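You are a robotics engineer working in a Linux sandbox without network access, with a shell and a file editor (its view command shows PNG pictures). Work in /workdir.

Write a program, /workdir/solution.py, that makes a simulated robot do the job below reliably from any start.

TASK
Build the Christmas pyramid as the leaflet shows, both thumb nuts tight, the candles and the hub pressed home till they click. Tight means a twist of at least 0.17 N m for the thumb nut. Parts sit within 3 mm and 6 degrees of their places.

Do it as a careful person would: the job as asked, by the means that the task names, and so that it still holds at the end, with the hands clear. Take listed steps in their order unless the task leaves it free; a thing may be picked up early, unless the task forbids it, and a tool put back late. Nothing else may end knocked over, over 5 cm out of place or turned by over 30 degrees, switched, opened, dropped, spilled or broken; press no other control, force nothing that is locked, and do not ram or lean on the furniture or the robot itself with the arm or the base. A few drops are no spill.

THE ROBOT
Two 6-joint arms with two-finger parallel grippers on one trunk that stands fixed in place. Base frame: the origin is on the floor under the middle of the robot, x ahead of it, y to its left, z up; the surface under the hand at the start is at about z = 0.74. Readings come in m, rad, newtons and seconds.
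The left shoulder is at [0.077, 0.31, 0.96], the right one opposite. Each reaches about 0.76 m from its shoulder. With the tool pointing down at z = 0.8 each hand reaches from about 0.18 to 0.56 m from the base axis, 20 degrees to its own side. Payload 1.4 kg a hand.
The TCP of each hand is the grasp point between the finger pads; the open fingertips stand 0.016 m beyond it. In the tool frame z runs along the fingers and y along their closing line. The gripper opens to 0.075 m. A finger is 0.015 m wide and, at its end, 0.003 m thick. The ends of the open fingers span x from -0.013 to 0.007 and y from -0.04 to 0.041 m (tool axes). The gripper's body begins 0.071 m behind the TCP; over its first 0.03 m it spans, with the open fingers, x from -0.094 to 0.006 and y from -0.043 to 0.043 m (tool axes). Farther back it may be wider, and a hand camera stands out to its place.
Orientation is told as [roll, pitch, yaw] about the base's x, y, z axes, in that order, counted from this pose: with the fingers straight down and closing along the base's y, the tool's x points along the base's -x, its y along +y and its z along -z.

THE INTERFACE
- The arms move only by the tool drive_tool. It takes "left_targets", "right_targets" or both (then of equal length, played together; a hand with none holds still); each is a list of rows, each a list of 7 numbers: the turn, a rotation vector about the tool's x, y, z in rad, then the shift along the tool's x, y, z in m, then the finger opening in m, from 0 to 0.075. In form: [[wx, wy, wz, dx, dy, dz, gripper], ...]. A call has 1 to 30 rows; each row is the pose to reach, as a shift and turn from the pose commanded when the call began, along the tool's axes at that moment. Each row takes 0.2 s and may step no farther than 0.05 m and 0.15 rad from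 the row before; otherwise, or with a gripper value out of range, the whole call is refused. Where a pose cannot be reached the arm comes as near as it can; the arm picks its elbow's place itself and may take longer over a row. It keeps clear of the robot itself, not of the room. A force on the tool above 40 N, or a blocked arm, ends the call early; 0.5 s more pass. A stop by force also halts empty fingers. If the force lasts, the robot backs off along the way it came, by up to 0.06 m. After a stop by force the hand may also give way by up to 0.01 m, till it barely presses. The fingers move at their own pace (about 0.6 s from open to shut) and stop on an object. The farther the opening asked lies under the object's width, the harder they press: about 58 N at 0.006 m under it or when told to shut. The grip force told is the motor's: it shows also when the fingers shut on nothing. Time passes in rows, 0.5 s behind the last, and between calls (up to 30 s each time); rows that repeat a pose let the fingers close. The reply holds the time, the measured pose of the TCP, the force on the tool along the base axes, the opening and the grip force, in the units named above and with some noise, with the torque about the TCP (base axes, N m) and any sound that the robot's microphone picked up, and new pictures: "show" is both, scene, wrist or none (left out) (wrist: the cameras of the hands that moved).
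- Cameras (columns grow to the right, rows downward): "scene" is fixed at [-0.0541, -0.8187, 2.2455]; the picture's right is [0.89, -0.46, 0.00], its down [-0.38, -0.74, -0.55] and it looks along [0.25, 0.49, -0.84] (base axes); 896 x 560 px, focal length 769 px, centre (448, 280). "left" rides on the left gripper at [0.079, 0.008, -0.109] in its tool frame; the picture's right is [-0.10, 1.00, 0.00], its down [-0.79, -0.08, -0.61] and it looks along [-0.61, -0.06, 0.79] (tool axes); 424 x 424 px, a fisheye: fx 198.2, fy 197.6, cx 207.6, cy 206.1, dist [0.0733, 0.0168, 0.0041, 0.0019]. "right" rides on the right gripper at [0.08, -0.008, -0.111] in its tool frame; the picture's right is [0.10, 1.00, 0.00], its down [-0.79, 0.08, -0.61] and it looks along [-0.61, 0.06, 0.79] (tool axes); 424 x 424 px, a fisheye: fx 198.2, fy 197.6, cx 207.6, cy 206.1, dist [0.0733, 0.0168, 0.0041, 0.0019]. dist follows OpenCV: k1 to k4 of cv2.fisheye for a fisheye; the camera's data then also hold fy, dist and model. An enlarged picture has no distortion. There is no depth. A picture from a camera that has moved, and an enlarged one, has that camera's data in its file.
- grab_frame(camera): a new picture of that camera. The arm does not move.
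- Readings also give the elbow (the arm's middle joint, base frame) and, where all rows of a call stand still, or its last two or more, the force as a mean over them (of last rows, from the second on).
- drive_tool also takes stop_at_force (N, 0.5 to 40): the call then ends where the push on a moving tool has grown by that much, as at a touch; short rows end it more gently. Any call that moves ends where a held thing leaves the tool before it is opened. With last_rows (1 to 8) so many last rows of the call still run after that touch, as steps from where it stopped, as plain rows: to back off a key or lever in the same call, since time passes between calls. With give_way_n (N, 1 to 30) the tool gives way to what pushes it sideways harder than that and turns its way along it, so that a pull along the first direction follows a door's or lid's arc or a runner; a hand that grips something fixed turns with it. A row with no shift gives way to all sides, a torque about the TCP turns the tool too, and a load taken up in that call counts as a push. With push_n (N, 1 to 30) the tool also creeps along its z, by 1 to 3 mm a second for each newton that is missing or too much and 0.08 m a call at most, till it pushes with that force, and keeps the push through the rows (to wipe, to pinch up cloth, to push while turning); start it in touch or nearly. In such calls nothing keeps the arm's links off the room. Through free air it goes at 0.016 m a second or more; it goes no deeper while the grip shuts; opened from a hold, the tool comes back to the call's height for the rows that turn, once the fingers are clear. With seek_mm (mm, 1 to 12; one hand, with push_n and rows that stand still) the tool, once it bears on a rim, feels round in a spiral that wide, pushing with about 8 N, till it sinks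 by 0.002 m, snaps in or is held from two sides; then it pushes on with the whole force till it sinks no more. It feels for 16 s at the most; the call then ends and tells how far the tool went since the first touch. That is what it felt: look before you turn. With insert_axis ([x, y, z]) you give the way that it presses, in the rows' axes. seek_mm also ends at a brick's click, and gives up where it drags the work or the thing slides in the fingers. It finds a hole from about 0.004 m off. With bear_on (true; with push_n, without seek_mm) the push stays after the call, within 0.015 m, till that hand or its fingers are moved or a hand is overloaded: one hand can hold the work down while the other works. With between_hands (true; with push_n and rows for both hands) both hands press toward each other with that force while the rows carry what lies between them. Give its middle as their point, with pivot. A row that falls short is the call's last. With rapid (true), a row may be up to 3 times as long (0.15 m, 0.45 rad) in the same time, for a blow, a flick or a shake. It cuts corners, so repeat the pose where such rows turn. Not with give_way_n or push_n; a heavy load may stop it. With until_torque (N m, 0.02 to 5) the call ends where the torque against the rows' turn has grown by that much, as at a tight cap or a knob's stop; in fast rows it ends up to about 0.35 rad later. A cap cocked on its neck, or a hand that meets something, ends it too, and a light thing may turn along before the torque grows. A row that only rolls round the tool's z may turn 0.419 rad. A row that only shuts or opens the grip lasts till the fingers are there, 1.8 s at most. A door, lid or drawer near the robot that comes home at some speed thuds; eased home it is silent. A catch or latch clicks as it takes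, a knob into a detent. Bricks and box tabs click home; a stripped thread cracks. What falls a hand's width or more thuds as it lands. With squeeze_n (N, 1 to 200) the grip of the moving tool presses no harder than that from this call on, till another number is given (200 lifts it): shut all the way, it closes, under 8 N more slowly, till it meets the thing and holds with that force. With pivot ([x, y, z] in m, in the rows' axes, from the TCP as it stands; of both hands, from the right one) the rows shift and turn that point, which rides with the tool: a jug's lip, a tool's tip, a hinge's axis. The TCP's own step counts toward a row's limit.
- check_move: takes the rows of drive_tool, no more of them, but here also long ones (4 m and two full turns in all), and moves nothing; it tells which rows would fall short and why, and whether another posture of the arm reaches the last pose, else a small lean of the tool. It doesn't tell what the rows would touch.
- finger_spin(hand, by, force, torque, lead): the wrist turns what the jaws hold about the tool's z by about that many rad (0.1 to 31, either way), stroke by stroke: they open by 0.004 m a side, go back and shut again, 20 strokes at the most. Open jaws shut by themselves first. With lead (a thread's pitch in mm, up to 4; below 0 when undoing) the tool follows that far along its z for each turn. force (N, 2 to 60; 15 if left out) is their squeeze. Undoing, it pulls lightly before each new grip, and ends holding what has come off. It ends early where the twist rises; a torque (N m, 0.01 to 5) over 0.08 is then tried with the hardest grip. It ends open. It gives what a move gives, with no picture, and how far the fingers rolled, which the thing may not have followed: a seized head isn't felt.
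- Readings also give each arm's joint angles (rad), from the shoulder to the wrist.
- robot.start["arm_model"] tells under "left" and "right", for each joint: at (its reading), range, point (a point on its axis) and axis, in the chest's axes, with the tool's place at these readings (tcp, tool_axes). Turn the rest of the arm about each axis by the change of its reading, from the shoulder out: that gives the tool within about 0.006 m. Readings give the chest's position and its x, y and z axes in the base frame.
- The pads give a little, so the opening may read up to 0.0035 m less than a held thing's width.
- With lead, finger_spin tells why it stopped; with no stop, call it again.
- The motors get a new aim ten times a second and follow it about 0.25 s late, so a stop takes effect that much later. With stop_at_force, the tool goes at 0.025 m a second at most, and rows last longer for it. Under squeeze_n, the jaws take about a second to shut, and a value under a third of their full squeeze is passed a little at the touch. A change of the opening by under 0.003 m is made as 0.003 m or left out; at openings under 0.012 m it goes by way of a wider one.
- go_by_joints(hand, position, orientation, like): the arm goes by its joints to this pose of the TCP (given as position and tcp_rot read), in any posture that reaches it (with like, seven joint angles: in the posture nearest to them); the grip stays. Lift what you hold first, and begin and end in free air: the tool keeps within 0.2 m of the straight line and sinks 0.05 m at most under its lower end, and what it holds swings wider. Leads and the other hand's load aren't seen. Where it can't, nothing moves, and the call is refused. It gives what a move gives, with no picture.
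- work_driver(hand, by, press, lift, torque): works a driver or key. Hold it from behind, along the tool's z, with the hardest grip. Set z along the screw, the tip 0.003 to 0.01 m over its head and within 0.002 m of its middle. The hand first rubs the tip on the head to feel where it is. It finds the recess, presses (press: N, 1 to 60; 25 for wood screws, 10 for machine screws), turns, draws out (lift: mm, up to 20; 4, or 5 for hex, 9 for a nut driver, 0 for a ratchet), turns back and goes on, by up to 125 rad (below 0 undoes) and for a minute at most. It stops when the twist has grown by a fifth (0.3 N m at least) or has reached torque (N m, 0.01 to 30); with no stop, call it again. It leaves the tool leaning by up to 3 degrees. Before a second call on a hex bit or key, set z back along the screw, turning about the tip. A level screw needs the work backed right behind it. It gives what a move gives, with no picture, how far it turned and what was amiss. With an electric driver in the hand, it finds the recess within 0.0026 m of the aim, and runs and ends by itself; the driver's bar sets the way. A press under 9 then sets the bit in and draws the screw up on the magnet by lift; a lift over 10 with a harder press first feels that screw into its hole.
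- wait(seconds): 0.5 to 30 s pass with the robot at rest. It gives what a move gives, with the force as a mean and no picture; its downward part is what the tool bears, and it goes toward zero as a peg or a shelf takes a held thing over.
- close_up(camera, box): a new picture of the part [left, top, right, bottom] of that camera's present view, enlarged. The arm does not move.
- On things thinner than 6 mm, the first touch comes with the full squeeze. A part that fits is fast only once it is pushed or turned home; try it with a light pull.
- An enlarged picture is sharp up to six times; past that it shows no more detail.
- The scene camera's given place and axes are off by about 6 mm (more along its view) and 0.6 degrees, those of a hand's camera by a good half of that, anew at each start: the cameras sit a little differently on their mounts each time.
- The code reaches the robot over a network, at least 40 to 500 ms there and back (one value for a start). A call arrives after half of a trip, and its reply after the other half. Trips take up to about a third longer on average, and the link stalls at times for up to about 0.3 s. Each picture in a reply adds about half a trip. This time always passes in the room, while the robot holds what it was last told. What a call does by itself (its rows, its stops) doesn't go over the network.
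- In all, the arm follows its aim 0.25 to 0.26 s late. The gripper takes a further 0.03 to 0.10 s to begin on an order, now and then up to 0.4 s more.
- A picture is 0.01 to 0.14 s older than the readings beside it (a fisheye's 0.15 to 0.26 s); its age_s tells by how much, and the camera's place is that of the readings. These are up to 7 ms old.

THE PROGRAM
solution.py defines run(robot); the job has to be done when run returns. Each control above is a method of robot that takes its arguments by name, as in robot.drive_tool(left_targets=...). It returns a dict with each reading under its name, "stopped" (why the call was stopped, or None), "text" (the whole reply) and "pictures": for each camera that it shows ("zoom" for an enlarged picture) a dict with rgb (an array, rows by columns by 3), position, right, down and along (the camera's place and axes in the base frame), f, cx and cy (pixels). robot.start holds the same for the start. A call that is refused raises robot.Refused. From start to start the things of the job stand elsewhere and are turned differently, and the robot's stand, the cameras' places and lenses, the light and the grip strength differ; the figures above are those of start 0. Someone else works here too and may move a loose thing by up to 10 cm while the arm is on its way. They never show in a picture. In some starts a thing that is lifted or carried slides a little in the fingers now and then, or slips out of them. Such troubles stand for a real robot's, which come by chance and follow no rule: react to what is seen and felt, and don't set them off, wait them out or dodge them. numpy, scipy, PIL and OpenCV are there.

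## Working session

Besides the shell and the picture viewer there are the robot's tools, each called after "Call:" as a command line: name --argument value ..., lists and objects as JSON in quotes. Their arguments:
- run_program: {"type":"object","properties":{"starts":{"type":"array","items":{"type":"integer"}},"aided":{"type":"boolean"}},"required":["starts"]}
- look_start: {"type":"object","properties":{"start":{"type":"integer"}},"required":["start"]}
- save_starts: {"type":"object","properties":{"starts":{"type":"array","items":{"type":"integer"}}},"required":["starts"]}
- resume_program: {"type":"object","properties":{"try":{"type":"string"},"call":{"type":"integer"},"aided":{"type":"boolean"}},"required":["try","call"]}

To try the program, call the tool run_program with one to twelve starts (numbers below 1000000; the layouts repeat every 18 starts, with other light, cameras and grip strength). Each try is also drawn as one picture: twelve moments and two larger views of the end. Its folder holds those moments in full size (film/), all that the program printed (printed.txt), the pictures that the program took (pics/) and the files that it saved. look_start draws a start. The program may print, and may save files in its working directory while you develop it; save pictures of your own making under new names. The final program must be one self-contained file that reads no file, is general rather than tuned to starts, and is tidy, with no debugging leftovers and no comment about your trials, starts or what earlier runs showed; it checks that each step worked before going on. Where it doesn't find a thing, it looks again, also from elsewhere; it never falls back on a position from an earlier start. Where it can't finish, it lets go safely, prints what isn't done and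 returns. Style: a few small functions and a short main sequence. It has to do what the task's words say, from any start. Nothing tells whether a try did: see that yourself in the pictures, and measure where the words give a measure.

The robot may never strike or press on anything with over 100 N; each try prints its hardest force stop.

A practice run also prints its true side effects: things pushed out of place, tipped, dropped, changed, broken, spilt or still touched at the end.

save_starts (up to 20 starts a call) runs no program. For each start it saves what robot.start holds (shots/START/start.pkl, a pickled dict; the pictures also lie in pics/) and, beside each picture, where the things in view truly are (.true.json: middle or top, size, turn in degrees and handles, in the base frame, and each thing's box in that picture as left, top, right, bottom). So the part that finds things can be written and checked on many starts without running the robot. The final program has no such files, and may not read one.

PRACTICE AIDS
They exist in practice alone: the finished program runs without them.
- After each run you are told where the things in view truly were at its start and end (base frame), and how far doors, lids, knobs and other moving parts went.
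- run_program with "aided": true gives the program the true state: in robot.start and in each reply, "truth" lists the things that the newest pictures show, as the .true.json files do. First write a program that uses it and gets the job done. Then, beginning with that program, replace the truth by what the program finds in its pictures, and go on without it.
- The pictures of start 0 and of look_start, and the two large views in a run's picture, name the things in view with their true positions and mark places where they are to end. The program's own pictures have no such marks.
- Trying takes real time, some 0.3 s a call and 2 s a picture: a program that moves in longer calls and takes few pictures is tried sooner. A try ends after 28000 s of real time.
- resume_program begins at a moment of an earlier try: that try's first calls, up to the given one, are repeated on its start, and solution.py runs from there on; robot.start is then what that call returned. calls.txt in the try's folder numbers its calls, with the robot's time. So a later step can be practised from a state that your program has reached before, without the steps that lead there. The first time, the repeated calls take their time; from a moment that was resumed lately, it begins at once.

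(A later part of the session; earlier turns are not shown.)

```bash
cd /workdir/dev; cat p10_work.py p11_regrasp.py
```

```text
# ---------------------------------------------------------------- picking and putting

# How far (mm) beside the mark a part is aimed at each try: along the fingers' faces, and across them.
STRAYS = [(0, 0), (0, 0), (1.5, 0), (-1.5, 0), (3, 0), (-3, 0), (0, 1.5), (0, -1.5),
          *product((0.8, -0.8, 2.3, -2.3), (0.8, -0.8))]


class Step:
    """A step of the leaflet: the seats of one kind of part on its host, and how deep their holes are (mm)."""

    def __init__(self, world, kind, host, seats, depth, spindle=None):
        self.parts, self.kind, self.host, self.seats = world.all(kind), kind, host, seats
        self.depth, self.spindle, self.tries = depth * MM, spindle, 0
        self.rise = self.depth + (0.044 if spindle else 0.016)
        self.poses = np.array([seat @ symmetry for seat in seats for symmetry in SYMMETRIES[kind]])

    @property
    def done(self):
        return all(part.fitted and (part.fast or self.kind != 'nut') for part in self.parts)

    def goals(self):
        """Every pose on the host that the next part may take."""
        taken = [part.local[:3, 3] for part in self.parts if part.fitted]
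        return np.array([pose for pose in self.poses if all(norm(pose[:3, 3] - place) > 9 * MM for place in taken)])

    def judge(self, part):
        """Notes whether a part sits in a seat. Where a click is due, that alone tells."""
        local = inv(self.host.pose) @ part.pose
        goal = min(self.poses, key=lambda pose: stride(pose, local, 0.01, 0.2))
        x, y, z = (local - goal)[:3, 3] / MM
        sits = np.hypot(x, y) < 8 and -9 < z < 5 and norm(rotvec(inv(goal) @ local)) < 0.22
        part.fitted = part.fast or (sits and self.kind not in CLICKING)
        if np.hypot(x, y) < 30: dev_log('JUDGE', part.kind, dev_fmt(inv(goal) @ local), part.fitted)  #DEV
        part.attach(self.host if part.fitted else None)
        if part.fitted:
            doubt = spread((1.2, 1.2, 2 if self.kind in ('vane', 'bar') else 90), (0.5, 0.5, 0.5 + part.turned))
            part.tie(self.host.pose @ goal, doubt, self.host)


def sees(world, arm, part):
    """Takes an enlarged picture of a part and of the work near it; tells what was found in it."""
    near = norm((part.middle - world.base.middle)[:2]) < 0.12
    parts = [other for other in world.parts if near and other.fitted and other is not part] + [part]
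    points = np.vstack([other.cloud[::7] for other in parts])
    return world.see(arm.shoot(points[norm(points - part.middle, axis=1) < part.shape.radius + 0.06]), parts)


def look(world, arm, part):
    found = sees(world, arm, part)
    if part not in found and not (part.fitted and found):
        raise Trouble(f'the {part.kind} is not seen where it should be')


def inspect(world, part):
    """Looks at a nut or a vane closely from two sides, since from afar it looks much the same either way up."""
    arm, views = world.nearer_arm(part), []
    park(world, arm.twin)
    heading, room = bearing(part.middle - arm.linkage.shoulder), Room(world, arm)
    for eye, side in zip(world.eyes, (-1, 1)):
        poses = [backed(tool_pose(part.middle, 0, pitch, heading) @ turn(Z * side * spin), distance) for pitch, spin, distance
                 in product(radians(range(-60, 16, 15)), (1.0, 1.4), (0.06, 0.08))]
        k = easiest(room, poses, 0.075, 0.015, 0)[1]
        if k is not None:
            travel(world, arm, poses[k], 0.075, rest=2)
            views += station(arm, eye, [arm.box_round(np.vstack(part.cloud[::20, None] + 0.012 * BALL))])
    if part.kind == 'vane':
        guesses = [part.pose, part.pose @ turn(pi * X, 0.01 * Z)]
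    else:
        guesses = [turn(swing(part.pose[:3, 2], way), part.middle) @ part.pose for way in BALL]
    if views:
        accept(world, views, part, *best_match(world, views, part, guesses))
    for view in views: dev_views(world, view, [part], [part])  #DEV
    if not part.known:
        raise Trouble(f'the {part.kind} is not where it was')


def settle_in_pads(part, grasp):
    """Where a part comes to lie in the tool's frame when the pads close on it."""
    pinch = apply(part.local @ grasp.pose, (0.016 - grasp.depth) * Z)
    if part.kind in ('vane', 'bar'):
        straighten = swing((part.local @ grasp.pose)[:3, 1], Y)
    else:
        axis = part.local[:3, 2]
        straighten = swing(axis, axis * (1, 0, 1)) if abs(axis[1]) < 0.4 else 0 * axis
    part.local = shift(-pinch[1] * Y) @ turn(straighten, pinch) @ part.local
    part.loosen(spread((1, 1, 1.5), (0.5, 0.3, 0.5)), part.parent.pose @ shift(pinch))


def reach_round(world, arm, part, grasp):
    """Brings the open fingers round a part, by sight."""
    travel(world, arm, backed(part.pose @ grasp.pose, grasp.clear), grasp.wide)
    arm.grasp = grasp
    for distance in (0.014, 0):
        look(world, arm, part)
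        arm.slide(backed(part.pose @ grasp.pose, distance), pace=7 * MM)
    dev_log('grasp error', dev_fmt(inv(part.pose @ grasp.pose) @ arm.pose))  #DEV


def pinches(arm, force=40):
    """Shuts the fingers and tells whether they hold something of the right width."""
    arm.grip(0, squeeze_n=force)
    return abs(arm.width - arm.grasp.width + MM) < 3.5 * MM


def close_on(world, arm, part, grasp):
    reach_round(world, arm, part, grasp)
    if not pinches(arm):
        raise Trouble(f'the {part.kind} is not in the fingers')


def take(arm, part):
    part.attach(arm.hand)
    settle_in_pads(part, arm.grasp)
    arm.held = part


def lift(arm, step):
    """Raises the held part till it is clear of the hole or the pin that it may be on."""
    offsets = (step.host.pose @ step.seats - arm.held.pose)[:, :3, 3]
    heights = offsets[norm(offsets[:, :2], axis=1) < 0.012, 2] + step.rise
    arm.slide(raised(arm.pose, max([0.03, *heights])), pace=7 * MM)


def pick(world, arm, part, grasp, step):
    park(world, arm.twin)
    close_on(world, arm, part, grasp)
    take(arm, part)
    lift(arm, step)
    look(world, arm, part)
    dev_log('in hand', dev_fmt(part.local @ grasp.pose))  #DEV


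def let_go(arm, parent=None):
    """Opens the fingers and backs the hand away."""
    if arm.held:
        arm.held.attach(parent)
    arm.held = None
    arm.grip(max(arm.grasp.ajar, arm.opening))
    arm.slide(backed(arm.pose, arm.grasp.clear), pace=8 * MM)
    arm.grasp = None


def as_held(arm):
    return arm.grasp.at(inv(arm.held.local))


def pecks(world, arm, step, goal, body, point):
    """Lowers the held part lightly on a hole, aiming anew by sight; pauses whenever the part seems to have gone in."""
    def over(height):
        return frame((step.host.pose @ goal)[:3, :3], apply(body.pose, point) + stray + height * MM * Z) @ inv(part.local)

    def sunk():
        return (apply(body.pose, point)[2] - part.pose[2, 3]) / MM

    part, across = arm.held, unit(arm.pose[:3, 1] * (1, 1, 0))
    for stray in STRAYS @ np.array([np.cross(across, Z), across]) * MM:
        arm.slide(over(5), pace=5 * MM, free=False)
        look(world, arm, part)
        dev_log('hover', (part.pose[:3, 3] - apply(body.pose, point)) * 1000)  #DEV
        arm.slide(over(2.5), over(-8), pace=2.6 * MM, free=False)
        dev_log('PECK', part.kind, '%.1f' % (norm(stray) * 1000), (part.pose[:3, 3] - apply(body.pose, point)) * 1000)  #DEV
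        if 1 < sunk() < 5:
            arm.bear(3)
            look(world, arm, part)
            dev_log('  nudged', (part.pose[:3, 3] - apply(body.pose, point)) * 1000)  #DEV
        if sunk() > 4:
            yield
    raise Trouble(f'the {part.kind} does not go in')


def goes_down(world, arm, step, goal):
    """Lowers the held part to its seat by stages; tells whether it has followed or is stuck near the mouth."""
    def height():
        return (part.pose - step.host.pose @ goal)[2, 3]

    part = arm.held
    for stage in (0.088, 0.012, -0.002):
        if height() > max(stage + 3 * MM, MM):
            arm.slide(raised(step.host.pose @ goal @ inv(part.local), stage), pace=6 * MM, free=False)
            look(world, arm, part)
            dev_log('lowered', dev_fmt(inv(step.host.pose @ goal) @ part.pose))  #DEV
            if height() > max(stage + 6.5 * MM, step.depth - 0.02) and part.kind not in CLICKING:
                dev_log('STUCK')  #DEV
                return False
    return True


def press_home(world, arm):
    part = arm.held
    for force in PRESSES:
        if not part.fast:
            arm.bear(force)
            arm.bear(0)
            look(world, arm, part)
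            dev_log('pressed', force, part.fast)  #DEV
    if not part.fast:
        raise Trouble(f'the {part.kind} does not click')


def leave(world, arm, step):
    """Lets go of a part in its seat and looks whether it sits there."""
    part = arm.held
    part.fitted, part.turned = True, 0
    let_go(arm, step.host)
    part.loosen(spread(1, (0.5, 0.5, 1)))
    seen = part in sees(world, arm, part)
    step.judge(part)
    dev_log('LEFT', part.kind, seen, part.fast)  #DEV
    if not (part.fast or (seen and part.fitted)):
        raise Trouble(f'the {part.kind} is not seen in its seat')


def put(world, arm, step, goal):
    part = arm.held
    dev_log('put', part.kind, (step.host.pose @ goal @ inv(part.local))[:3, :3].T.ravel())  #DEV
    travel(world, arm, raised(step.host.pose @ goal @ inv(part.local), step.rise))
    look(world, arm, part)
    if step.spindle:
        next(pecks(world, arm, step, goal, step.spindle, 0.139 * Z))
    for _ in pecks(world, arm, step, goal, step.host, goal[:3, 3] + step.depth * Z):
        if goes_down(world, arm, step, goal):
            break
    if part.kind in CLICKING:
        press_home(world, arm)
    leave(world, arm, step)


def clear_spot(world):
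    """A free place on the table where each hand can get straight over the rod on its side."""
    base = world.base
    spots = np.array(list(product(np.arange(0.33, 0.56, 0.004), np.arange(-0.12, 0.12, 0.004))))
    spots = spots[world.inside(spots) > 0.09]
    others = [part for part in world.known() if part is not base]
    ways = np.linspace(spots, base.middle[:2], 6)[:-2]
    room = cKDTree(np.vstack([part.cloud[:, :2] for part in others])).query(ways)[0].min(0)
    elbow_room = cKDTree([part.middle[:2] for part in others]).query(spots)[0]
    reach = norm(np.abs(spots) - (0.06, -0.238), axis=1)
    cost = (np.maximum(reach, 0.4) + 0.1 * norm(spots - (0.36, -0.02), axis=1)
            + 0.3 * np.maximum(0.18 - elbow_room, 0) + 9 * np.maximum(0.088 - room, 0))
    return shift((*spots[cost.argmin()], TABLE))


def bring_base(world, step):
    """Slides the base by a candle cup to where both hands can work on it."""
    base = world.base
    spot = world.spot.local = world.spot.local if base.load else clear_spot(world)
    for _ in range(3 * (step.tries < 5)):
        if stride(base.pose, spot, 0.012, 0.12) > 1 + 2 * bool(base.load):
            arm, grasp = plan_pick(world, base, step)
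            park(world, arm.twin)
            close_on(world, arm, base, grasp)
            way = np.array([blend(base.pose, spot, share) for share in (0, 0.25, 0.5, 0.75, 1)])
            arm.slide(*raised(way @ inv(base.pose) @ arm.pose, MM), pace=8 * MM, free=False)
            base.put(spot, spread((0.05, 0.05, 8), (6, 6, 0.1)))
            let_go(arm)
            look(world, arm, base)
            dev_log('BASE', dev_fmt(inv(spot) @ base.pose), base.pose[:3, 3] * 1000)  #DEV
    base.fitted = True


# ---------------------------------------------------------------- handing over, turning the rotor

def hand_over(world, giver, step):
    """Passes the held part to the other hand, in a grasp that suits its seat better."""
    part, taker = giver.held, giver.twin
    for _, grasp in islice(relays(giver, as_held(giver), rated_grasps(world, taker, part, step)), 12):
        pose = meeting_pose(world, giver, grasp)
        if pose is not None:
            break
    else:
        raise Trouble(f'the {part.kind} cannot be handed over')
    dev_log('HAND OVER', dev_fmt(grasp.pose))  #DEV
    travel(world, giver, pose)
    look(world, giver, part)
    close_on(world, taker, part, grasp)
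    take(taker, part)
    giver.held = None
    let_go(giver)
    look(world, taker, part)
    dev_log('in hand', dev_fmt(part.local @ grasp.pose))  #DEV
    park(world, giver)


def swing_rotor(world, arm, step, angle):
    """Turns the rotor with the fingers forked loosely round one of its vanes."""
    turntable, room = step.host.parent, Room(world, arm, [])
    turns = np.array([turn(Z * angle * share, step.host.middle) for share in np.linspace(0, 1, 7)])
    options = [(pick_cost(room, vane, grasp)[0] + grasp.cost + arm.awkwardness(turns @ vane.pose @ grasp.pose).max(),
                vane, grasp) for vane in step.parts if vane.fitted for grasp in grasps('vane') if grasp.cost < 0.55]
    cost, vane, grasp = min(options, key=first)
    dev_log('SWING', degrees(angle), cost)  #DEV
    if cost == np.inf:
        return False
    park(world, arm.twin)
    reach_round(world, arm, vane, grasp)
    arm.grip(grasp.width + 3.5 * MM)
    arm.slide(*[turn(Z * angle * share, step.host.middle) @ arm.pose for share in np.linspace(0, 1, 7)[1:]], pace=6 * MM)
    turntable.local = turntable.local @ turn(Z * angle)
    turntable.loosen(spread((0, 0, 6), 0))
    let_go(arm)
    look(world, arm, vane)
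    return True


def turn_rotor(world, arm, step):
    """Turns the rotor till a free socket faces an arm."""
    for _ in range(8):
        facing = arm.linkage.shoulder - step.host.middle
        angle = min([bearing(facing @ (step.host.pose @ goal)[:3, :3]) for goal in step.goals()], key=abs)
        dev_log('rotor', degrees(angle))  #DEV
        if abs(angle) < radians(33):
            return
        angle = np.sign(angle) * min(abs(angle) - radians(12), radians(60))
        if not any(swing_rotor(world, hand, step, angle * share) for share in (1, 0.5) for hand in (arm, arm.twin)):
            return
```

```bash
cd /workdir/dev; cat p12_nuts.py p13_main.py devtools.py build.py
```

```text
# ---------------------------------------------------------------- the nuts

# The collar rubs on the bar before the nut is home, so the twist asked for lies well over the task's 0.17 N m.
TWIST = 0.42
SPIN_STEP = 0.065
FREE_RUN = 6.3 * 2 * pi
NUT_FREE = 0.039


def spin_poses(arm, nut):
    """Tool poses straight over a nut, in the order of the longest stroke that the arm can make there."""
    yaws = bearing(nut.middle - arm.linkage.shoulder) + np.arange(2.2, -2.2, -SPIN_STEP)
    poses = np.array([tool_pose(apply(nut.pose, 0.0245 * Z), yaw=yaw) for yaw in yaws])
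    gaps = np.flatnonzero(np.r_[True, arm.awkwardness(poses) == np.inf, True])
    longest = np.diff(gaps).argmax()
    return poses[gaps[longest]:gaps[longest + 1] - 1]


def steady_frame(world, arm, nut):
    """Forks the fingers round the end of the cross bar that is far from a nut, so that the pyramid cannot swing."""
    bar = world.all('bar')[0]
    end = turn(-Z * np.sign(nut.local[1, 3]) * pi / 2)
    room = Room(world, arm, spin_poses(arm.twin, nut)[::6])
    for depth in (0.04, 0.048, 0.055, 0.062):
        forks = [inv(bar.local) @ end @ tool_pose((depth, 0, 0.107), 0, *angles) @ shift(-0.005 * Z)
                 for lean in radians(range(45, 85, 5)) for angles in ((lean, 0), (-lean, pi))]
        k = easiest(room, bar.pose @ forks, 0.048, 0.055, 0)[1]
        if k is not None:
            break
    else:
        raise Trouble('the pyramid cannot be steadied')
    dev_log('hold', depth, (bar.pose @ forks[k])[:3, :3].T.ravel())  #DEV
    park(world, arm.twin)
    reach_round(world, arm, bar, Grasp('bar', forks[k], 0.034, 0, 0))
    arm.grip(0.028)


def grip_nut(world, arm, nut, home):
    """Grips a nut with the wrist wound back; tells the joints for the stroke that is to follow."""
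    nut.loosen(spread(0.1, (0.1, 0.1, 1)))
    world.base.unsettle(0.5)
    look(world, arm, nut)
    poses = spin_poses(arm, nut)
    arm.slide(poses[0], pace=6 * MM, free=False)
    if not pinches(arm, 60):
        raise Trouble('the nut is not in the fingers')
    poses[:, :3, 3] += np.linspace(0 * Z, np.clip(home - nut.middle, -3 * MM, 3 * MM) * (1, 1, 0), len(poses)) - MM * Z
    return arm.solve(poses[1:])


def tighten(world, arm, nut):
    """Turns a nut, in short steps towards the end, till the twist stays well beyond that of its free run."""
    readings, twist, home = [0.08], 0, nut.middle
    for _ in range(24):
        stroke = rest = grip_nut(world, arm, nut, home)
        while len(rest):
            steps, rest = np.split(rest, [1 if twist > 0.2 or nut.turned > FREE_RUN else 12])
            arm.follow(steps[::-2][::-1], free=False)
            nut.turned += SPIN_STEP * len(steps)
            readings.append(arm.torque)
            friction = min(np.median(readings), 0.11)
            if arm.torque - friction > TWIST:
                arm.rest()
            twist = arm.torque - friction
            dev_log('TW', len(steps), '%.2f %.2f %.2f' % (nut.turned, arm.torque, twist), arm.lead * 1000)  #DEV
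            if twist > (TWIST if nut.turned > FREE_RUN else 1.5 * TWIST):
                dev_log('TIGHT', arm.torque, friction, nut.turned)  #DEV
                nut.fast = True
                return
        arm.grip(NUT_FREE)
        arm.follow(stroke[::2][::-1])
    raise Trouble('the nut does not get tight')


def screw_on(world, nut):
    arm, grasp = world.nearer_arm(nut), grasps('nut')[0]
    steady_frame(world, arm.twin, nut)
    travel(world, arm, raised(spin_poses(arm, nut)[0], 0.025), NUT_FREE)
    arm.grasp = grasp
    look(world, arm, nut)
    arm.slide(raised(spin_poses(arm, nut)[0], 0.008), pace=6 * MM)
    tighten(world, arm, nut)
    arm.grip(0)
    let_go(arm.twin)
    let_go(arm)
    world.base.unsettle()
    look(world, arm, nut)


# ---------------------------------------------------------------- the job

def leaflet_steps(world):
    def at(*place):
        return shift(np.array(place) * MM)

    base, turntable, hub = world.base, world.all('turntable')[0], world.all('hub')[0]
    return [Step(world, 'base', world.spot, [at(0, 0, 0)], 0),
            Step(world, 'turntable', base, [at(0, 0, 18)], 10),
            Step(world, 'candle', base, [at(x, 0, 18.5) for x in (62, -62)], 10.2),
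            Step(world, 'column', base, [at(0, y, 58.6) for y in (62, -62)], 108.4),
            Step(world, 'bar', base, [at(0, 0, 106.6) @ turn(Z * pi / 2)], 22.4, spindle=turntable),
            Step(world, 'nut', base, [at(0, y, 117.6) for y in (62, -62)], 6.4),
            Step(world, 'hub', turntable, [at(0, 0, 122)], 12),
            Step(world, 'vane', hub, [spin @ at(19, 0, 17.6) for spin in SPINS[::4]], 11)]


def add_part(world, step, part):
    """Takes a loose part to a free seat, from hand to hand if it lies the wrong way."""
    if part.kind == 'vane':
        turn_rotor(world, world.nearer_arm(part), step)
    if part.kind in ('nut', 'vane'):
        inspect(world, part)
    arm, grasp = plan_pick(world, part, step)
    pick(world, arm, part, grasp, step)
    for _ in range(4):
        cost, goal = put_cost(Room(world, arm), step, as_held(arm))
        dev_log('put cost', cost)  #DEV
        if cost < np.inf:
            return put(world, arm, step, goal)
        hand_over(world, arm, step)
        arm = arm.twin
    raise Trouble(f'no grasp brings the {part.kind} to its place')


def advance(world, step):
    """Does the next piece of a step. After a setback another part comes first."""
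    slack = [part for part in step.parts if part.fitted and not part.fast and part.kind == 'nut']
    loose = sorted([part for part in step.parts if part.known and not part.fitted], key=lambda part: (
        part.kind == 'vane' and part.pose[2, 2] > 0, norm(part.middle - world.base.middle)))
    if not world.base.known or not slack + loose:
        raise Trouble(f'a {step.kind if world.base.known else "base"} is not found')
    if step.kind == 'base':
        bring_base(world, step)
    elif slack:
        screw_on(world, slack[0])
    else:
        add_part(world, step, loose[step.tries % len(loose)])


def free_spots(world, arm):
    """Level places on the table or a board, in easy reach and far from other things."""
    spots = np.mgrid[0.25:0.6:0.02, -0.56:0.57:0.02, 0:1].reshape(3, -1).T
    spots[:, 2] = world.floor(spots)
    uneven = np.any([world.floor(spots + 0.045 * way) != spots[:, 2] for way in BALL], axis=0)
    things = np.vstack([part.cloud[:, :2] for part in world.known() if part is not arm.held and part.kind != 'board'])
    room = np.minimum(cKDTree(things).query(spots[:, :2])[0], world.inside(spots) - 0.03).clip(None, 0.08)
    reach = norm((spots - arm.linkage.shoulder)[:, :2], axis=1)
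    return spots[np.argsort(uneven + 0.2 * np.abs(reach - 0.36) + 0.3 * np.maximum(np.abs(spots[:, 1]), 0.34) - room)[:8]]


def set_down(world, arm):
    """Lays the held part on a free spot: upright if the arm can, else with its top towards the robot."""
    part, room, spots = arm.held, Room(world, arm), free_spots(world, arm)
    for attitude, limit in (inv(part.local), 1), (arm.pose, 0.1), (arm.pose, 1), (frame(DOWN), 1):
        cloud = apply(attitude @ part.local, part.shape.cloud)
        foot = shift(-np.r_[cloud[:, :2].mean(0), cloud[:, 2].min() - MM])
        poses = np.array([shift(spot) @ spin @ foot @ attitude for spot in spots for spin in SPINS])
        poses = poses[(poses @ part.local)[:, :2, 2] @ unit((spots[0] - arm.linkage.shoulder)[:2]) <= limit]
        k = easiest(room, poses, arm.grasp.ajar, arm.grasp.clear, 0.04)[1]
        if k is not None:
            dev_log('SET DOWN', part.kind, limit, (poses[k] @ part.local)[:3].T.ravel())  #DEV
            travel(world, arm, raised(poses[k], 0.04))
            arm.slide(poses[k], pace=6 * MM, free=False)
            return let_go(arm)
    raise Trouble(f'there is no place to lay the {part.kind} down')


def clear_hands(world, step):
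    """Frees both hands, lays down what they still hold and parks them."""
    for arm in world.arms:
        if arm.held and arm.held.fast:
            leave(world, arm, step)
        if arm.held and not pinches(arm):
            arm.held.forget()
            arm.held = None
        if arm.grasp and not arm.held:
            let_go(arm)
    for arm in world.arms:
        if arm.held:
            lift(arm, step)
            set_down(world, arm)
    for arm in sorted(world.arms, key=lambda arm: -arm.pose[2, 3]):
        park(world, arm)


def review(world, steps, step):
    """Frees the hands, looks all round and tells whether everything is done."""
    if DEV.pop('skip', 0): return False  #DEV
    clear_hands(world, step)
    take_stock(world, step)
    for each in steps[1:]:
        for part in each.parts:
            if part.known and not part.fitted:
                each.judge(part)
    dev_save(world, 'stock')  #DEV
    return all(each.done for each in steps)


def run(robot):
    robot = Counter(robot)  #DEV
    world = World(robot)
    if 'RESUME' in globals(): world = dev_load(RESUME, robot)  #DEV
    steps = leaflet_steps(world)
    step = steps[0]
    while step.tries < 7 + len(step.parts):
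        if step.tries > 4: break  #DEV
        try:
            if review(world, steps, step):
                break
            for step in steps:
                while not step.done:
                    advance(world, step)
                    dev_save(world, step.kind)  #DEV
        except Exception as trouble:
            print(f'Setback: {trouble}.')
            dev_log('TROUBLE', trouble, '' if isinstance(trouble, (Trouble, robot.Refused)) else __import__('traceback').format_exc())  #DEV
            for arm in world.arms:
                arm.mishaps += [arm.pose] * bool(arm.grasp)
        step.tries += 1
    with suppress(Trouble, robot.Refused):
        clear_hands(world, step)
    undone = [step.kind for step in steps if not step.done]
    print('Not done: ' + ', '.join(undone) if undone else 'The pyramid is built.')


# ======== dev tools
import pickle,time,json
np.set_printoptions(precision=2,suppress=True,linewidth=170)
KIND={'pyramid base':'base','turntable':'turntable','column':'column','battery candle':'candle','cross bar':'bar','thumb nut':'nut','vane hub':'hub','vane':'vane'}
def dev_truth(s):
    T={}
    for c in['scene','left','right']:
        for t in json.load(open(f'/workdir/shots/{s%18}/pics/000_{c}.true.json'))['things']: T[(t['name'],tuple(t['centre']))]=t
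    return list(T.values())
def dev_poses(s):
    T=dev_truth(s);out=[]
    for t in T:
        if t['tilt']==0 and t['name'] in KIND:
            k=KIND[t['name']];R=rotation(Z*radians(t['yaw']+30*(k=='turntable')+90*(k=='base')));P=frame(R,t['centre']-R@SHAPES[k].middle)
            if k=='vane': P[2,3]=.756
            out.append((k,P))
    col=sorted([t for t in T if t['name']=='column'],key=lambda t:t['centre'][0]);R=rotation(Z*radians(col[0]['yaw']+90))
    out.append(('board',frame(R,np.r_[col[0]['centre'][:2],.74]-R@[.042,-.06,0])))
    V=[t for t in T if t['name']=='vane'];yaws=[t['yaw'] for t in V];y=max(yaws,key=yaws.count);R=rotation(Z*radians(y+90))
    P=np.array([t['centre'] for t in V if t['yaw']==y])@R;out.append(('board',frame(R,R@np.array([P[:,0].max()-.030,P[:,1].min()+.051,.74]))))
    return out
def dev_draw(view,solids,shown=None,z=1):
    im=cv2.resize(view.rgb,None,fx=z,fy=z,interpolation=cv2.INTER_CUBIC).copy()
    for sh,p in (solids if shown is None else shown):
        for u in Outline(view,sh,p,solids).pixels: cv2.circle(im,tuple(int(v) for v in np.round(((u+.5)*z-.5)*16)),13,(0,0,255),-1,cv2.LINE_AA,4)
    return im[...,::-1]
def dev_fmt(p):
    t=twist_of(p);return '(%.1f %.1f %.1f mm | %.1f %.1f %.1f deg)'%(*t[3:]*1000,*degrees(t[:3]))
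DEV=dict(t=0,n=0,fits=[],f=None,call=0)
def dev_log(*a):
    if DEV['f'] is None: DEV['f']=open('dev.log','w')
    print('%.0f'%DEV['t'],*a,file=DEV['f'],flush=True)
def dev_call(arm,poses,options,r):
    DEV['t']=r['t'];P=tool_pose(r[arm.name+'_position'],*r[arm.name+'_tcp_rot'])
    extra=[l for l in r['text'].split('\n') if not l.startswith(('t:','left_','right_','chest','left joints','right joints'))]
    DEV.get('quiet') or dev_log('  drive',arm.name[0],len(poses),{k:(np.round(v,2).tolist()) for k,v in options.items()} or '','at',P[:3,3]*1000,'aim-at',(poses[-1]-P)[:3,3]*1000,'F',r[arm.name+'_force'],'w %.1f'%(r[arm.name+'_gripper_width']*1000),r[arm.name+'_gripper_force'],*(['OTHER',np.array(r[o+'_position'])*1000,r[o+'_force']] if DEV.get('both') and (o:='left' if arm.name=='right' else 'right') else []),r['stopped'] or '',*extra)
def dev_fit(w,f):
    if f.count:
        cam=f.outline.view.camera
        old=f.part.pose,cam.pose;w.belief.step(f.before,f.change);now=f.part.pose,cam.pose;w.belief.step(f.before,0*f.change)
        d=inv(inv(old[1])@old[0])@inv(now[1])@now[0]
        DEV['fits'].append('%s %.2f/%d s%.1f d%.1f/%.1f'%(f.part.kind[:4],f.share,f.count,f.surprise,norm(d[:3,3])*1000,degrees(norm(rotvec(d)))))
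def dev_views(w,view,parts,found):
    S=w.solids(view);DEV['n']+=1
    cv2.imwrite('v%03d.jpg'%DEV['n'],dev_draw(view,S,[p.solid for p in parts]),[1,88]);dev_log('see v%03d'%DEV['n'],' | '.join(DEV['fits']));DEV['fits']=[]
    with open('views.pkl','ab') as f:
        pickle.dump(dict(n=DEV['n'],png=cv2.imencode('.png',view.rgb)[1],focal=view.focal,centre=view.centre,bend=view.bend,white=view.white,cam=view.camera.pose,
            parts=[(p.kind,p.pose,p in found) for p in w.known()],hands=[(a.side,a.pose,[g.pose for g in a.fingers]) for a in w.arms]),f)
def dev_start(): return int(os.getcwd().split('start')[-1].split('_')[0])
def dev_seed(w,s):
    for k,P in dev_poses(s):
        p=[p for p in w.all(k) if not p.known][0];p.known=True
        p.put(P,spread((.02,.02,1) if k in('board','base') else (.7,.7,1),(1,1,.1 if k in('board','base') else .5)))
class Counter:
    def __init__(s,robot): s.robot=robot;s.start=robot.start;s.Refused=robot.Refused
    def __getattr__(s,k):
        if k.startswith('__'): raise AttributeError(k)
        f=getattr(s.robot,k)
        def g(**a):
            r=f(**a);DEV['call']+=1
            if 'truth' in r and r['truth']: DEV['truth']=r['truth']
            return r
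        return g
def dev_save(w,tag=''):
    import copy
    rb=w.robot;w.robot=w.left.robot=w.right.robot=None
    sh=[(p,p.shape) for p in w.parts]
    for p,_ in sh: p.shape=None
    def enc(o): return (type(o).__name__,id(o))
    import io
    class P(pickle.Pickler):
        def reducer_override(s,o):
            if isinstance(o,type) and globals().get(o.__name__) is o and o.__module__==__name__: return (eval,("__import__('builtins').DEVG[%r]"%o.__name__,))
            return NotImplemented
    P(open('w%04d.pkl'%DEV['call'],'wb')).dump((w,DEV['call'],DEV['n']))
    for p,s in sh: p.shape=s
    w.robot=w.left.robot=w.right.robot=rb;dev_log('SAVED call',DEV['call'],tag)
def dev_load(path,robot):
    import builtins;builtins.DEVG=globals()
    w,DEV['call'],DEV['n']=pickle.load(open(path,'rb'))
    for p in w.parts: p.shape=SHAPES[p.kind]
    w.robot=w.left.robot=w.right.robot=robot;w.left.twin,w.right.twin=w.right,w.left;
    if not hasattr(w,'spot'):
        w.spot=w.table;w.spot.local=w.base.pose
        for a in w.arms: a.mishaps=[]
        for p in w.parts: p.fast=p.fitted and (p.kind in CLICKING or p.kind=='nut' and not p.slack)
    return w
import glob,sys,re
src=''.join(open(f).read() for f in sorted(glob.glob('/workdir/dev/p[0-9][0-9]_*.py')))
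if 'final' in sys.argv:
    src=''.join(l for l in src.splitlines(True) if not l.rstrip().endswith('#DEV'))
else:
    src+=open('/workdir/dev/devtools.py').read()
    for a in sys.argv[1:]: src+='\n'+open(f'/workdir/dev/{a}').read()
open('/workdir/dev/sol.py','w').write(src)
```

```bash
cd /workdir/dev; python3 build.py && cp sol.py ../solution.py; cd /workdir/runs; python3 /tmp/tw.py 037 2>&1 | tail -30; for s in 90 92 94 96 98 100 91 93 95 97 99 101; do echo == $s; grep -E "DROP|GIVE UP|TROUBLE|SET DOWN|HAND OVER" 037_start$s/dev.log | grep -v "test drop" | cut -c1-150; done; cat /tmp/f/q5.py
```

```text
037_start90 r 0.10 [0.01 0.09 0.07 0.09 0.15] end 41.9 0.44
037_start90 l 0.10 [0.   0.03 0.05 0.09 0.1 ] end 41.6 0.56
037_start92 r 0.10 [0.03 0.12 0.1  0.1  0.12] end 41.9 0.50
037_start92 l 0.09 [0.   0.06 0.1  0.1  0.12] end 41.7 0.56
037_start94 l 0.09 [-0.01 -0.01  0.1   0.11  0.11] end 41.6 0.53
037_start94 r 0.08 [0.04 0.16 0.15 0.12 0.13] end 42.0 0.61
037_start96 l 0.09 [0.01 0.07 0.03 0.1  0.11] end 42.0 0.46
037_start98 l 0.09 [-0.01  0.06  0.09  0.07  0.12] end 41.8 0.53
037_start98 r 0.10 [-0.02  0.05  0.12  0.11  0.12] end 41.5 0.45
== 90
138 DROP turntable [483.45 280.52 871.28]
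144 SET DOWN turntable 1 [-0.97  0.26  0.   -0.26 -0.97  0.   -0.   -0.    1.    0.33  0.22  0.76]
271 TROUBLE no hand can take the candle where it lies 
368 DROP candle [275.36 261.99 826.3 ]
492 TROUBLE no hand can take the candle where it lies 
575 TROUBLE no hand can take the candle where it lies 
652 TROUBLE no hand can take the candle where it lies 
652 GIVE UP candle
749 DROP column [371.44 142.09 889.93]
942 DROP bar [288.36 410.69 813.39]
1101 DROP nut [ 543.03 -230.27  803.48]
== 92
139 DROP turntable [448.27 399.67 864.17]
269 DROP candle [414.19 228.39 805.33]
351 TROUBLE no hand can take the candle where it lies 
446 DROP candle [367.71 204.96 811.12]
452 SET DOWN candle 1 [ 0.71  0.71 -0.   -0.71  0.71 -0.   -0.   -0.    1.    0.41  0.3   0.76]
587 HAND OVER (-2.8 -1.6 50.1 mm | -42.8 159.8 5.6 deg)
650 DROP column [475.8  205.63 834.79]
817 DROP bar [330.18 224.14 843.08]
916 TROUBLE the bar is not seen where it should be 
1065 DROP nut [522.6  -18.27 832.41]
== 94
140 DROP turntable [468.24 342.23 864.73]
145 SET DOWN turntable 1 [ 0.71  0.71 -0.   -0.71  0.71  0.    0.   -0.    1.    0.37  0.2   0.76]
274 TROUBLE no hand can take the candle where it lies 
371 DROP candle [361.09 184.53 811.14]
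376 SET DOWN candle 1 [ 0.97 -0.26  0.    0.26  0.97 -0.   -0.   -0.    1.    0.37  0.2   0.76]
461 TROUBLE no hand can take the candle where it lies 
573 TROUBLE no hand can take the candle where it lies 
655 TROUBLE no hand can take the candle where it lies 
655 GIVE UP candle
753 DROP column [465.19 178.68 844.75]
940 DROP bar [337.22 266.36 858.52]
1093 DROP nut [ 488.57 -152.68  847.68]
1225 HAND OVER (-2.5 -1.4 23.6 mm | -42.8 159.8 5.6 deg)
== 96
124 DROP turntable [562.08 376.6  870.76]
129 SET DOWN turntable 1 [ 0.71  0.71  0.   -0.71  0.71 -0.   -0.   -0.    1.    0.41  0.3   0.76]
137 TROUBLE the left hand was stopped: stopped in row 19 (left hand): the arm was blocked; the commanded pose is now the measured one 
139 SET DOWN turntable 1 [ 0.87  0.5   0.   -0.5   0.87 -0.   -0.   -0.    1.    0.51  0.18  0.74]
267 DROP candle [450.03 289.77 823.44]
342 TROUBLE no hand can take the candle where it lies 
434 DROP candle [392.42 210.33 836.45]
512 TROUBLE no hand can take the candle where it lies 
606 HAND OVER (-5.4 -9.4 18.3 mm | -117.0 -67.5 -67.5 deg)
636 HAND OVER (3.2 0.0 50.1 mm | -0.0 -165.0 -0.0 deg)
699 TROUBLE no hand can take the candle where it lies 
776 TROUBLE no hand can take the candle where it lies 
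776 GIVE UP candle
867 DROP column [499.53 250.82 845.08]
1032 DROP bar [394.77 327.29 857.26]
1187 HAND OVER (-2.8 -4.8 22.5 mm | -76.4 132.3 20.5 deg)
1216 DROP nut [358.82  70.3  931.74]
1400 HAND OVER (0.0 6.7 24.7 mm | 110.4 -110.4 29.6 deg)
1702 TROUBLE a nut is not found 
1848 TROUBLE a nut is not found 
1993 TROUBLE a nut is not found 
2142 TROUBLE a nut is not found 
2142 GIVE UP nut
== 98
153 DROP turntable [545.89 364.36 839.74]
303 DROP candle [414.2  199.62 820.57]
464 DROP candle [420.85 245.69 809.7 ]
471 SET DOWN candle 1 [-0.97 -0.26  0.    0.26 -0.97 -0.    0.   -0.    1.    0.41  0.22  0.76]
570 TROUBLE no hand can take the candle where it lies 
666 TROUBLE no hand can take the candle where it lies 
759 TROUBLE no hand can take the candle where it lies 
854 TROUBLE no hand can take the candle where it lies 
854 GIVE UP candle
969 DROP column [467.05 167.4  849.78]
1164 DROP bar [343.02 288.39 805.96]
1344 DROP nut [ 505.89 -124.21  820.48]
== 100
148 DROP turntable [434.71 171.83 866.15]
276 DROP candle [390.81 194.08 809.59]
282 SET DOWN candle 1 [ 1.   -0.   -0.    0.    1.    0.    0.    0.    1.    0.41  0.22  0.76]
413 DROP candle [415.94 145.81 835.16]
497 TROUBLE no hand can take the candle where it lies 
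590 TROUBLE the candle is not in the fingers 
689 HAND OVER (-0.0 -1.3 42.8 mm | -119.3 119.3 15.7 deg)
751 DROP column [425.56 151.67 906.91]
920 DROP bar [338.9  151.8  847.72]
1004 TROUBLE no hand can take the bar where it lies 
1086 TROUBLE no hand can take the bar where it lies 
1165 TROUBLE no hand can take the bar where it lies 
1244 TROUBLE no hand can take the bar where it lies 
1244 GIVE UP bar
1354 DROP nut [443.99   4.45 859.12]
1457 TROUBLE the nut is not where it was 
1578 TROUBLE the pyramid cannot be steadied 
1656 TROUBLE the pyramid cannot be steadied 
1733 TROUBLE the pyramid cannot be steadied 
1733 GIVE UP nut
== 91
269 TROUBLE the left hand was stopped: stopped in row 7 (left hand): the held thing left the tool; the commanded pose is now the measured one 
407 TROUBLE the hub is not seen where it should be 
513 DROP hub [ 519.63 -238.96  861.67]
623 DROP hub [ 445.17 -124.67  883.97]
790 DROP vane [ 330.15 -106.15  900.09]
999 DROP vane [ 403.92 -155.89  848.75]
1268 DROP vane [ 445.75 -120.76  844.84]
1541 DROP vane [ 416.3  -254.15  840.77]
1743 TROUBLE the vane is not in the fingers 
2090 TROUBLE the vane does not go in 
2093 SET DOWN vane 1 [ 0.97 -0.26 -0.    0.26  0.97  0.   -0.   -0.    1.    0.37 -0.39  0.75]
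2316 HAND OVER (5.3 0.0 19.1 mm | 0.0 165.0 0.0 deg)
2414 TROUBLE a vane is not found 
2574 TROUBLE a vane is not found 
2574 GIVE UP vane
== 93
335 DROP hub [ 444.91 -111.56  901.92]
466 DROP hub [421.   -63.94 854.76]
656 DROP vane [318.26 -57.82 888.96]
899 DROP vane [360.72 -98.74 855.91]
1147 TROUBLE the vane cannot be handed over 
1154 SET DOWN vane 0.1 [-0.98  0.16  0.12 -0.15 -0.17 -0.97 -0.14 -0.97  0.19  0.4  -0.38  0.75]
1390 DROP vane [ 313.64 -116.    914.  ]
1629 DROP vane [ 392.48 -259.1   830.59]
2017 TROUBLE the vane cannot be handed over 
2024 SET DOWN vane 0.1 [-0.99 -0.09  0.12 -0.1  -0.21 -0.97  0.11 -0.97  0.2   0.43 -0.27  0.76]
2353 TROUBLE the vane cannot be handed over 
2359 SET DOWN vane 0.1 [-0.89  0.45  0.12 -0.18 -0.09 -0.98 -0.43 -0.89  0.16  0.41 -0.27  0.76]
2594 TROUBLE the vane cannot be handed over 
2594 GIVE UP vane
2600 SET DOWN vane 0.1 [-0.53  0.84  0.11 -0.25 -0.02 -0.97 -0.81 -0.54  0.22  0.4  -0.31  0.76]
== 95
272 DROP hub [ 525.22 -224.48  876.7 ]
378 DROP hub [441.85 -27.03 822.94]
538 DROP vane [ 345.62 -157.3   844.76]
710 DROP vane [ 407.24 -179.54  835.16]
812 TROUBLE no hand can take the vane where it lies 
923 DROP vane [ 392.29 -122.24  871.84]
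1044 TROUBLE the vane cannot be handed over 
1049 SET DOWN vane 0.1 [-0.88  0.46  0.1  -0.18 -0.12 -0.98 -0.43 -0.88  0.18  0.39 -0.41  0.75]
1169 DROP vane [ 390.51 -257.28  833.33]
1402 TROUBLE the vane cannot be handed over 
1407 SET DOWN vane 0.1 [-0.96  0.24  0.12 -0.16 -0.16 -0.97 -0.22 -0.96  0.19  0.42 -0.24  0.76]
1527 HAND OVER (5.3 0.0 19.1 mm | 0.0 165.0 0.0 deg)
1608 TROUBLE the vane cannot be handed over 
1608 GIVE UP vane
1614 SET DOWN vane 0.1 [-0.7   0.71  0.12 -0.22 -0.05 -0.97 -0.68 -0.7   0.19  0.41 -0.29  0.76]
== 97
335 DROP hub [ 554.06 -116.22  870.87]
451 HAND OVER (-4.0 0.0 38.9 mm | 0.0 150.0 0.0 deg)
480 DROP hub [385.69 -37.02 980.11]
655 TROUBLE a hub is not found 
831 TROUBLE a hub is not found 
1010 TROUBLE a hub is not found 
1188 TROUBLE a hub is not found 
1188 GIVE UP hub
1408 DROP vane [ 381.85 -142.5   846.18]
1634 DROP vane [ 473.9  -170.41  792.43]
1868 TROUBLE the vane is not seen in its seat 
2094 DROP vane [ 448.62 -235.2   856.63]
2341 TROUBLE the vane is not seen in its seat 
2571 DROP vane [ 492.9  -228.99  870.03]
2817 TROUBLE the vane is not seen in its seat 
3073 TROUBLE the vane is not seen in its seat 
3073 GIVE UP vane
== 99
274 DROP hub [ 491.86 -143.27  862.92]
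383 DROP hub [461.18 -93.24 887.41]
538 HAND OVER (4.5 0.0 26.0 mm | 0.0 165.0 0.0 deg)
573 DROP vane [ 449.54   -5.29 1031.35]
688 TROUBLE the vane is not seen where it should be 
809 DROP vane [345.35 -93.53 838.02]
990 DROP vane [391.91 -84.   857.78]
1129 HAND OVER (10.7 -0.0 19.1 mm | -178.5 0.0 23.5 deg)
1214 TROUBLE the vane is not in the fingers 
1330 DROP vane [ 369.46 -107.99  879.24]
1547 TROUBLE the vane is not where it was 
1681 TROUBLE no hand can take the vane where it lies 
1681 GIVE UP vane
== 101
360 DROP hub [ 458.74 -166.03  888.86]
492 HAND OVER (-4.0 0.0 38.9 mm | 0.0 150.0 0.0 deg)
525 DROP hub [420.34 -62.84 920.95]
709 DROP vane [ 372.62 -208.53  806.67]
839 TROUBLE no hand can take the vane where it lies 
982 DROP vane [ 374.74 -139.1   894.39]
1130 HAND OVER (-0.0 0.0 -19.5 mm | 0.0 0.0 0.0 deg)
1171 HAND OVER (10.7 -0.0 19.1 mm | -178.5 0.0 23.5 deg)
1272 DROP vane [ 462.04 -167.71  862.64]
1502 DROP vane [ 408.23 -180.22  905.73]
1874 TROUBLE the vane cannot be handed over 
1880 SET DOWN vane 0.1 [-1.   -0.05 -0.04  0.04 -0.03 -1.    0.05 -1.    0.03  0.43 -0.27  0.78]
exec(open('/workdir/dev/xf.py').read())
DEV['quiet']=1
G=grasps('vane');print(len(G),sum(g.width>.015 for g in G))
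for g in G:
    if g.width>.015 and g.cost<3.2: print('%.1f'%g.cost,g.pose[:3,2],g.pose[:3,0],end=' | ')
print()
for f in ('w0973','w1109','w1247'):
    w=dev_load('/workdir/runs/035_start67/%s.pkl'%f,None);p=[p for p in w.all('vane') if not p.fitted][0];step=leaflet_steps(w)[-1]
    for a in w.arms: a.mishaps=[];a.sure=True;a.sweep=lambda c,**k:print('way',len(c));a.grip=lambda o:0;a.width=.02
    t=time.time()
    try:
        arm,g=plan_pick(w,p,step);print(arm.name,g.cost,g.width,(p.pose@g.pose)[:3,2],time.time()-t)
        travel(w,arm,backed(p.pose@g.pose,g.clear),g.wide)
    except Trouble as e: print(e)
    print(time.time()-t)
```

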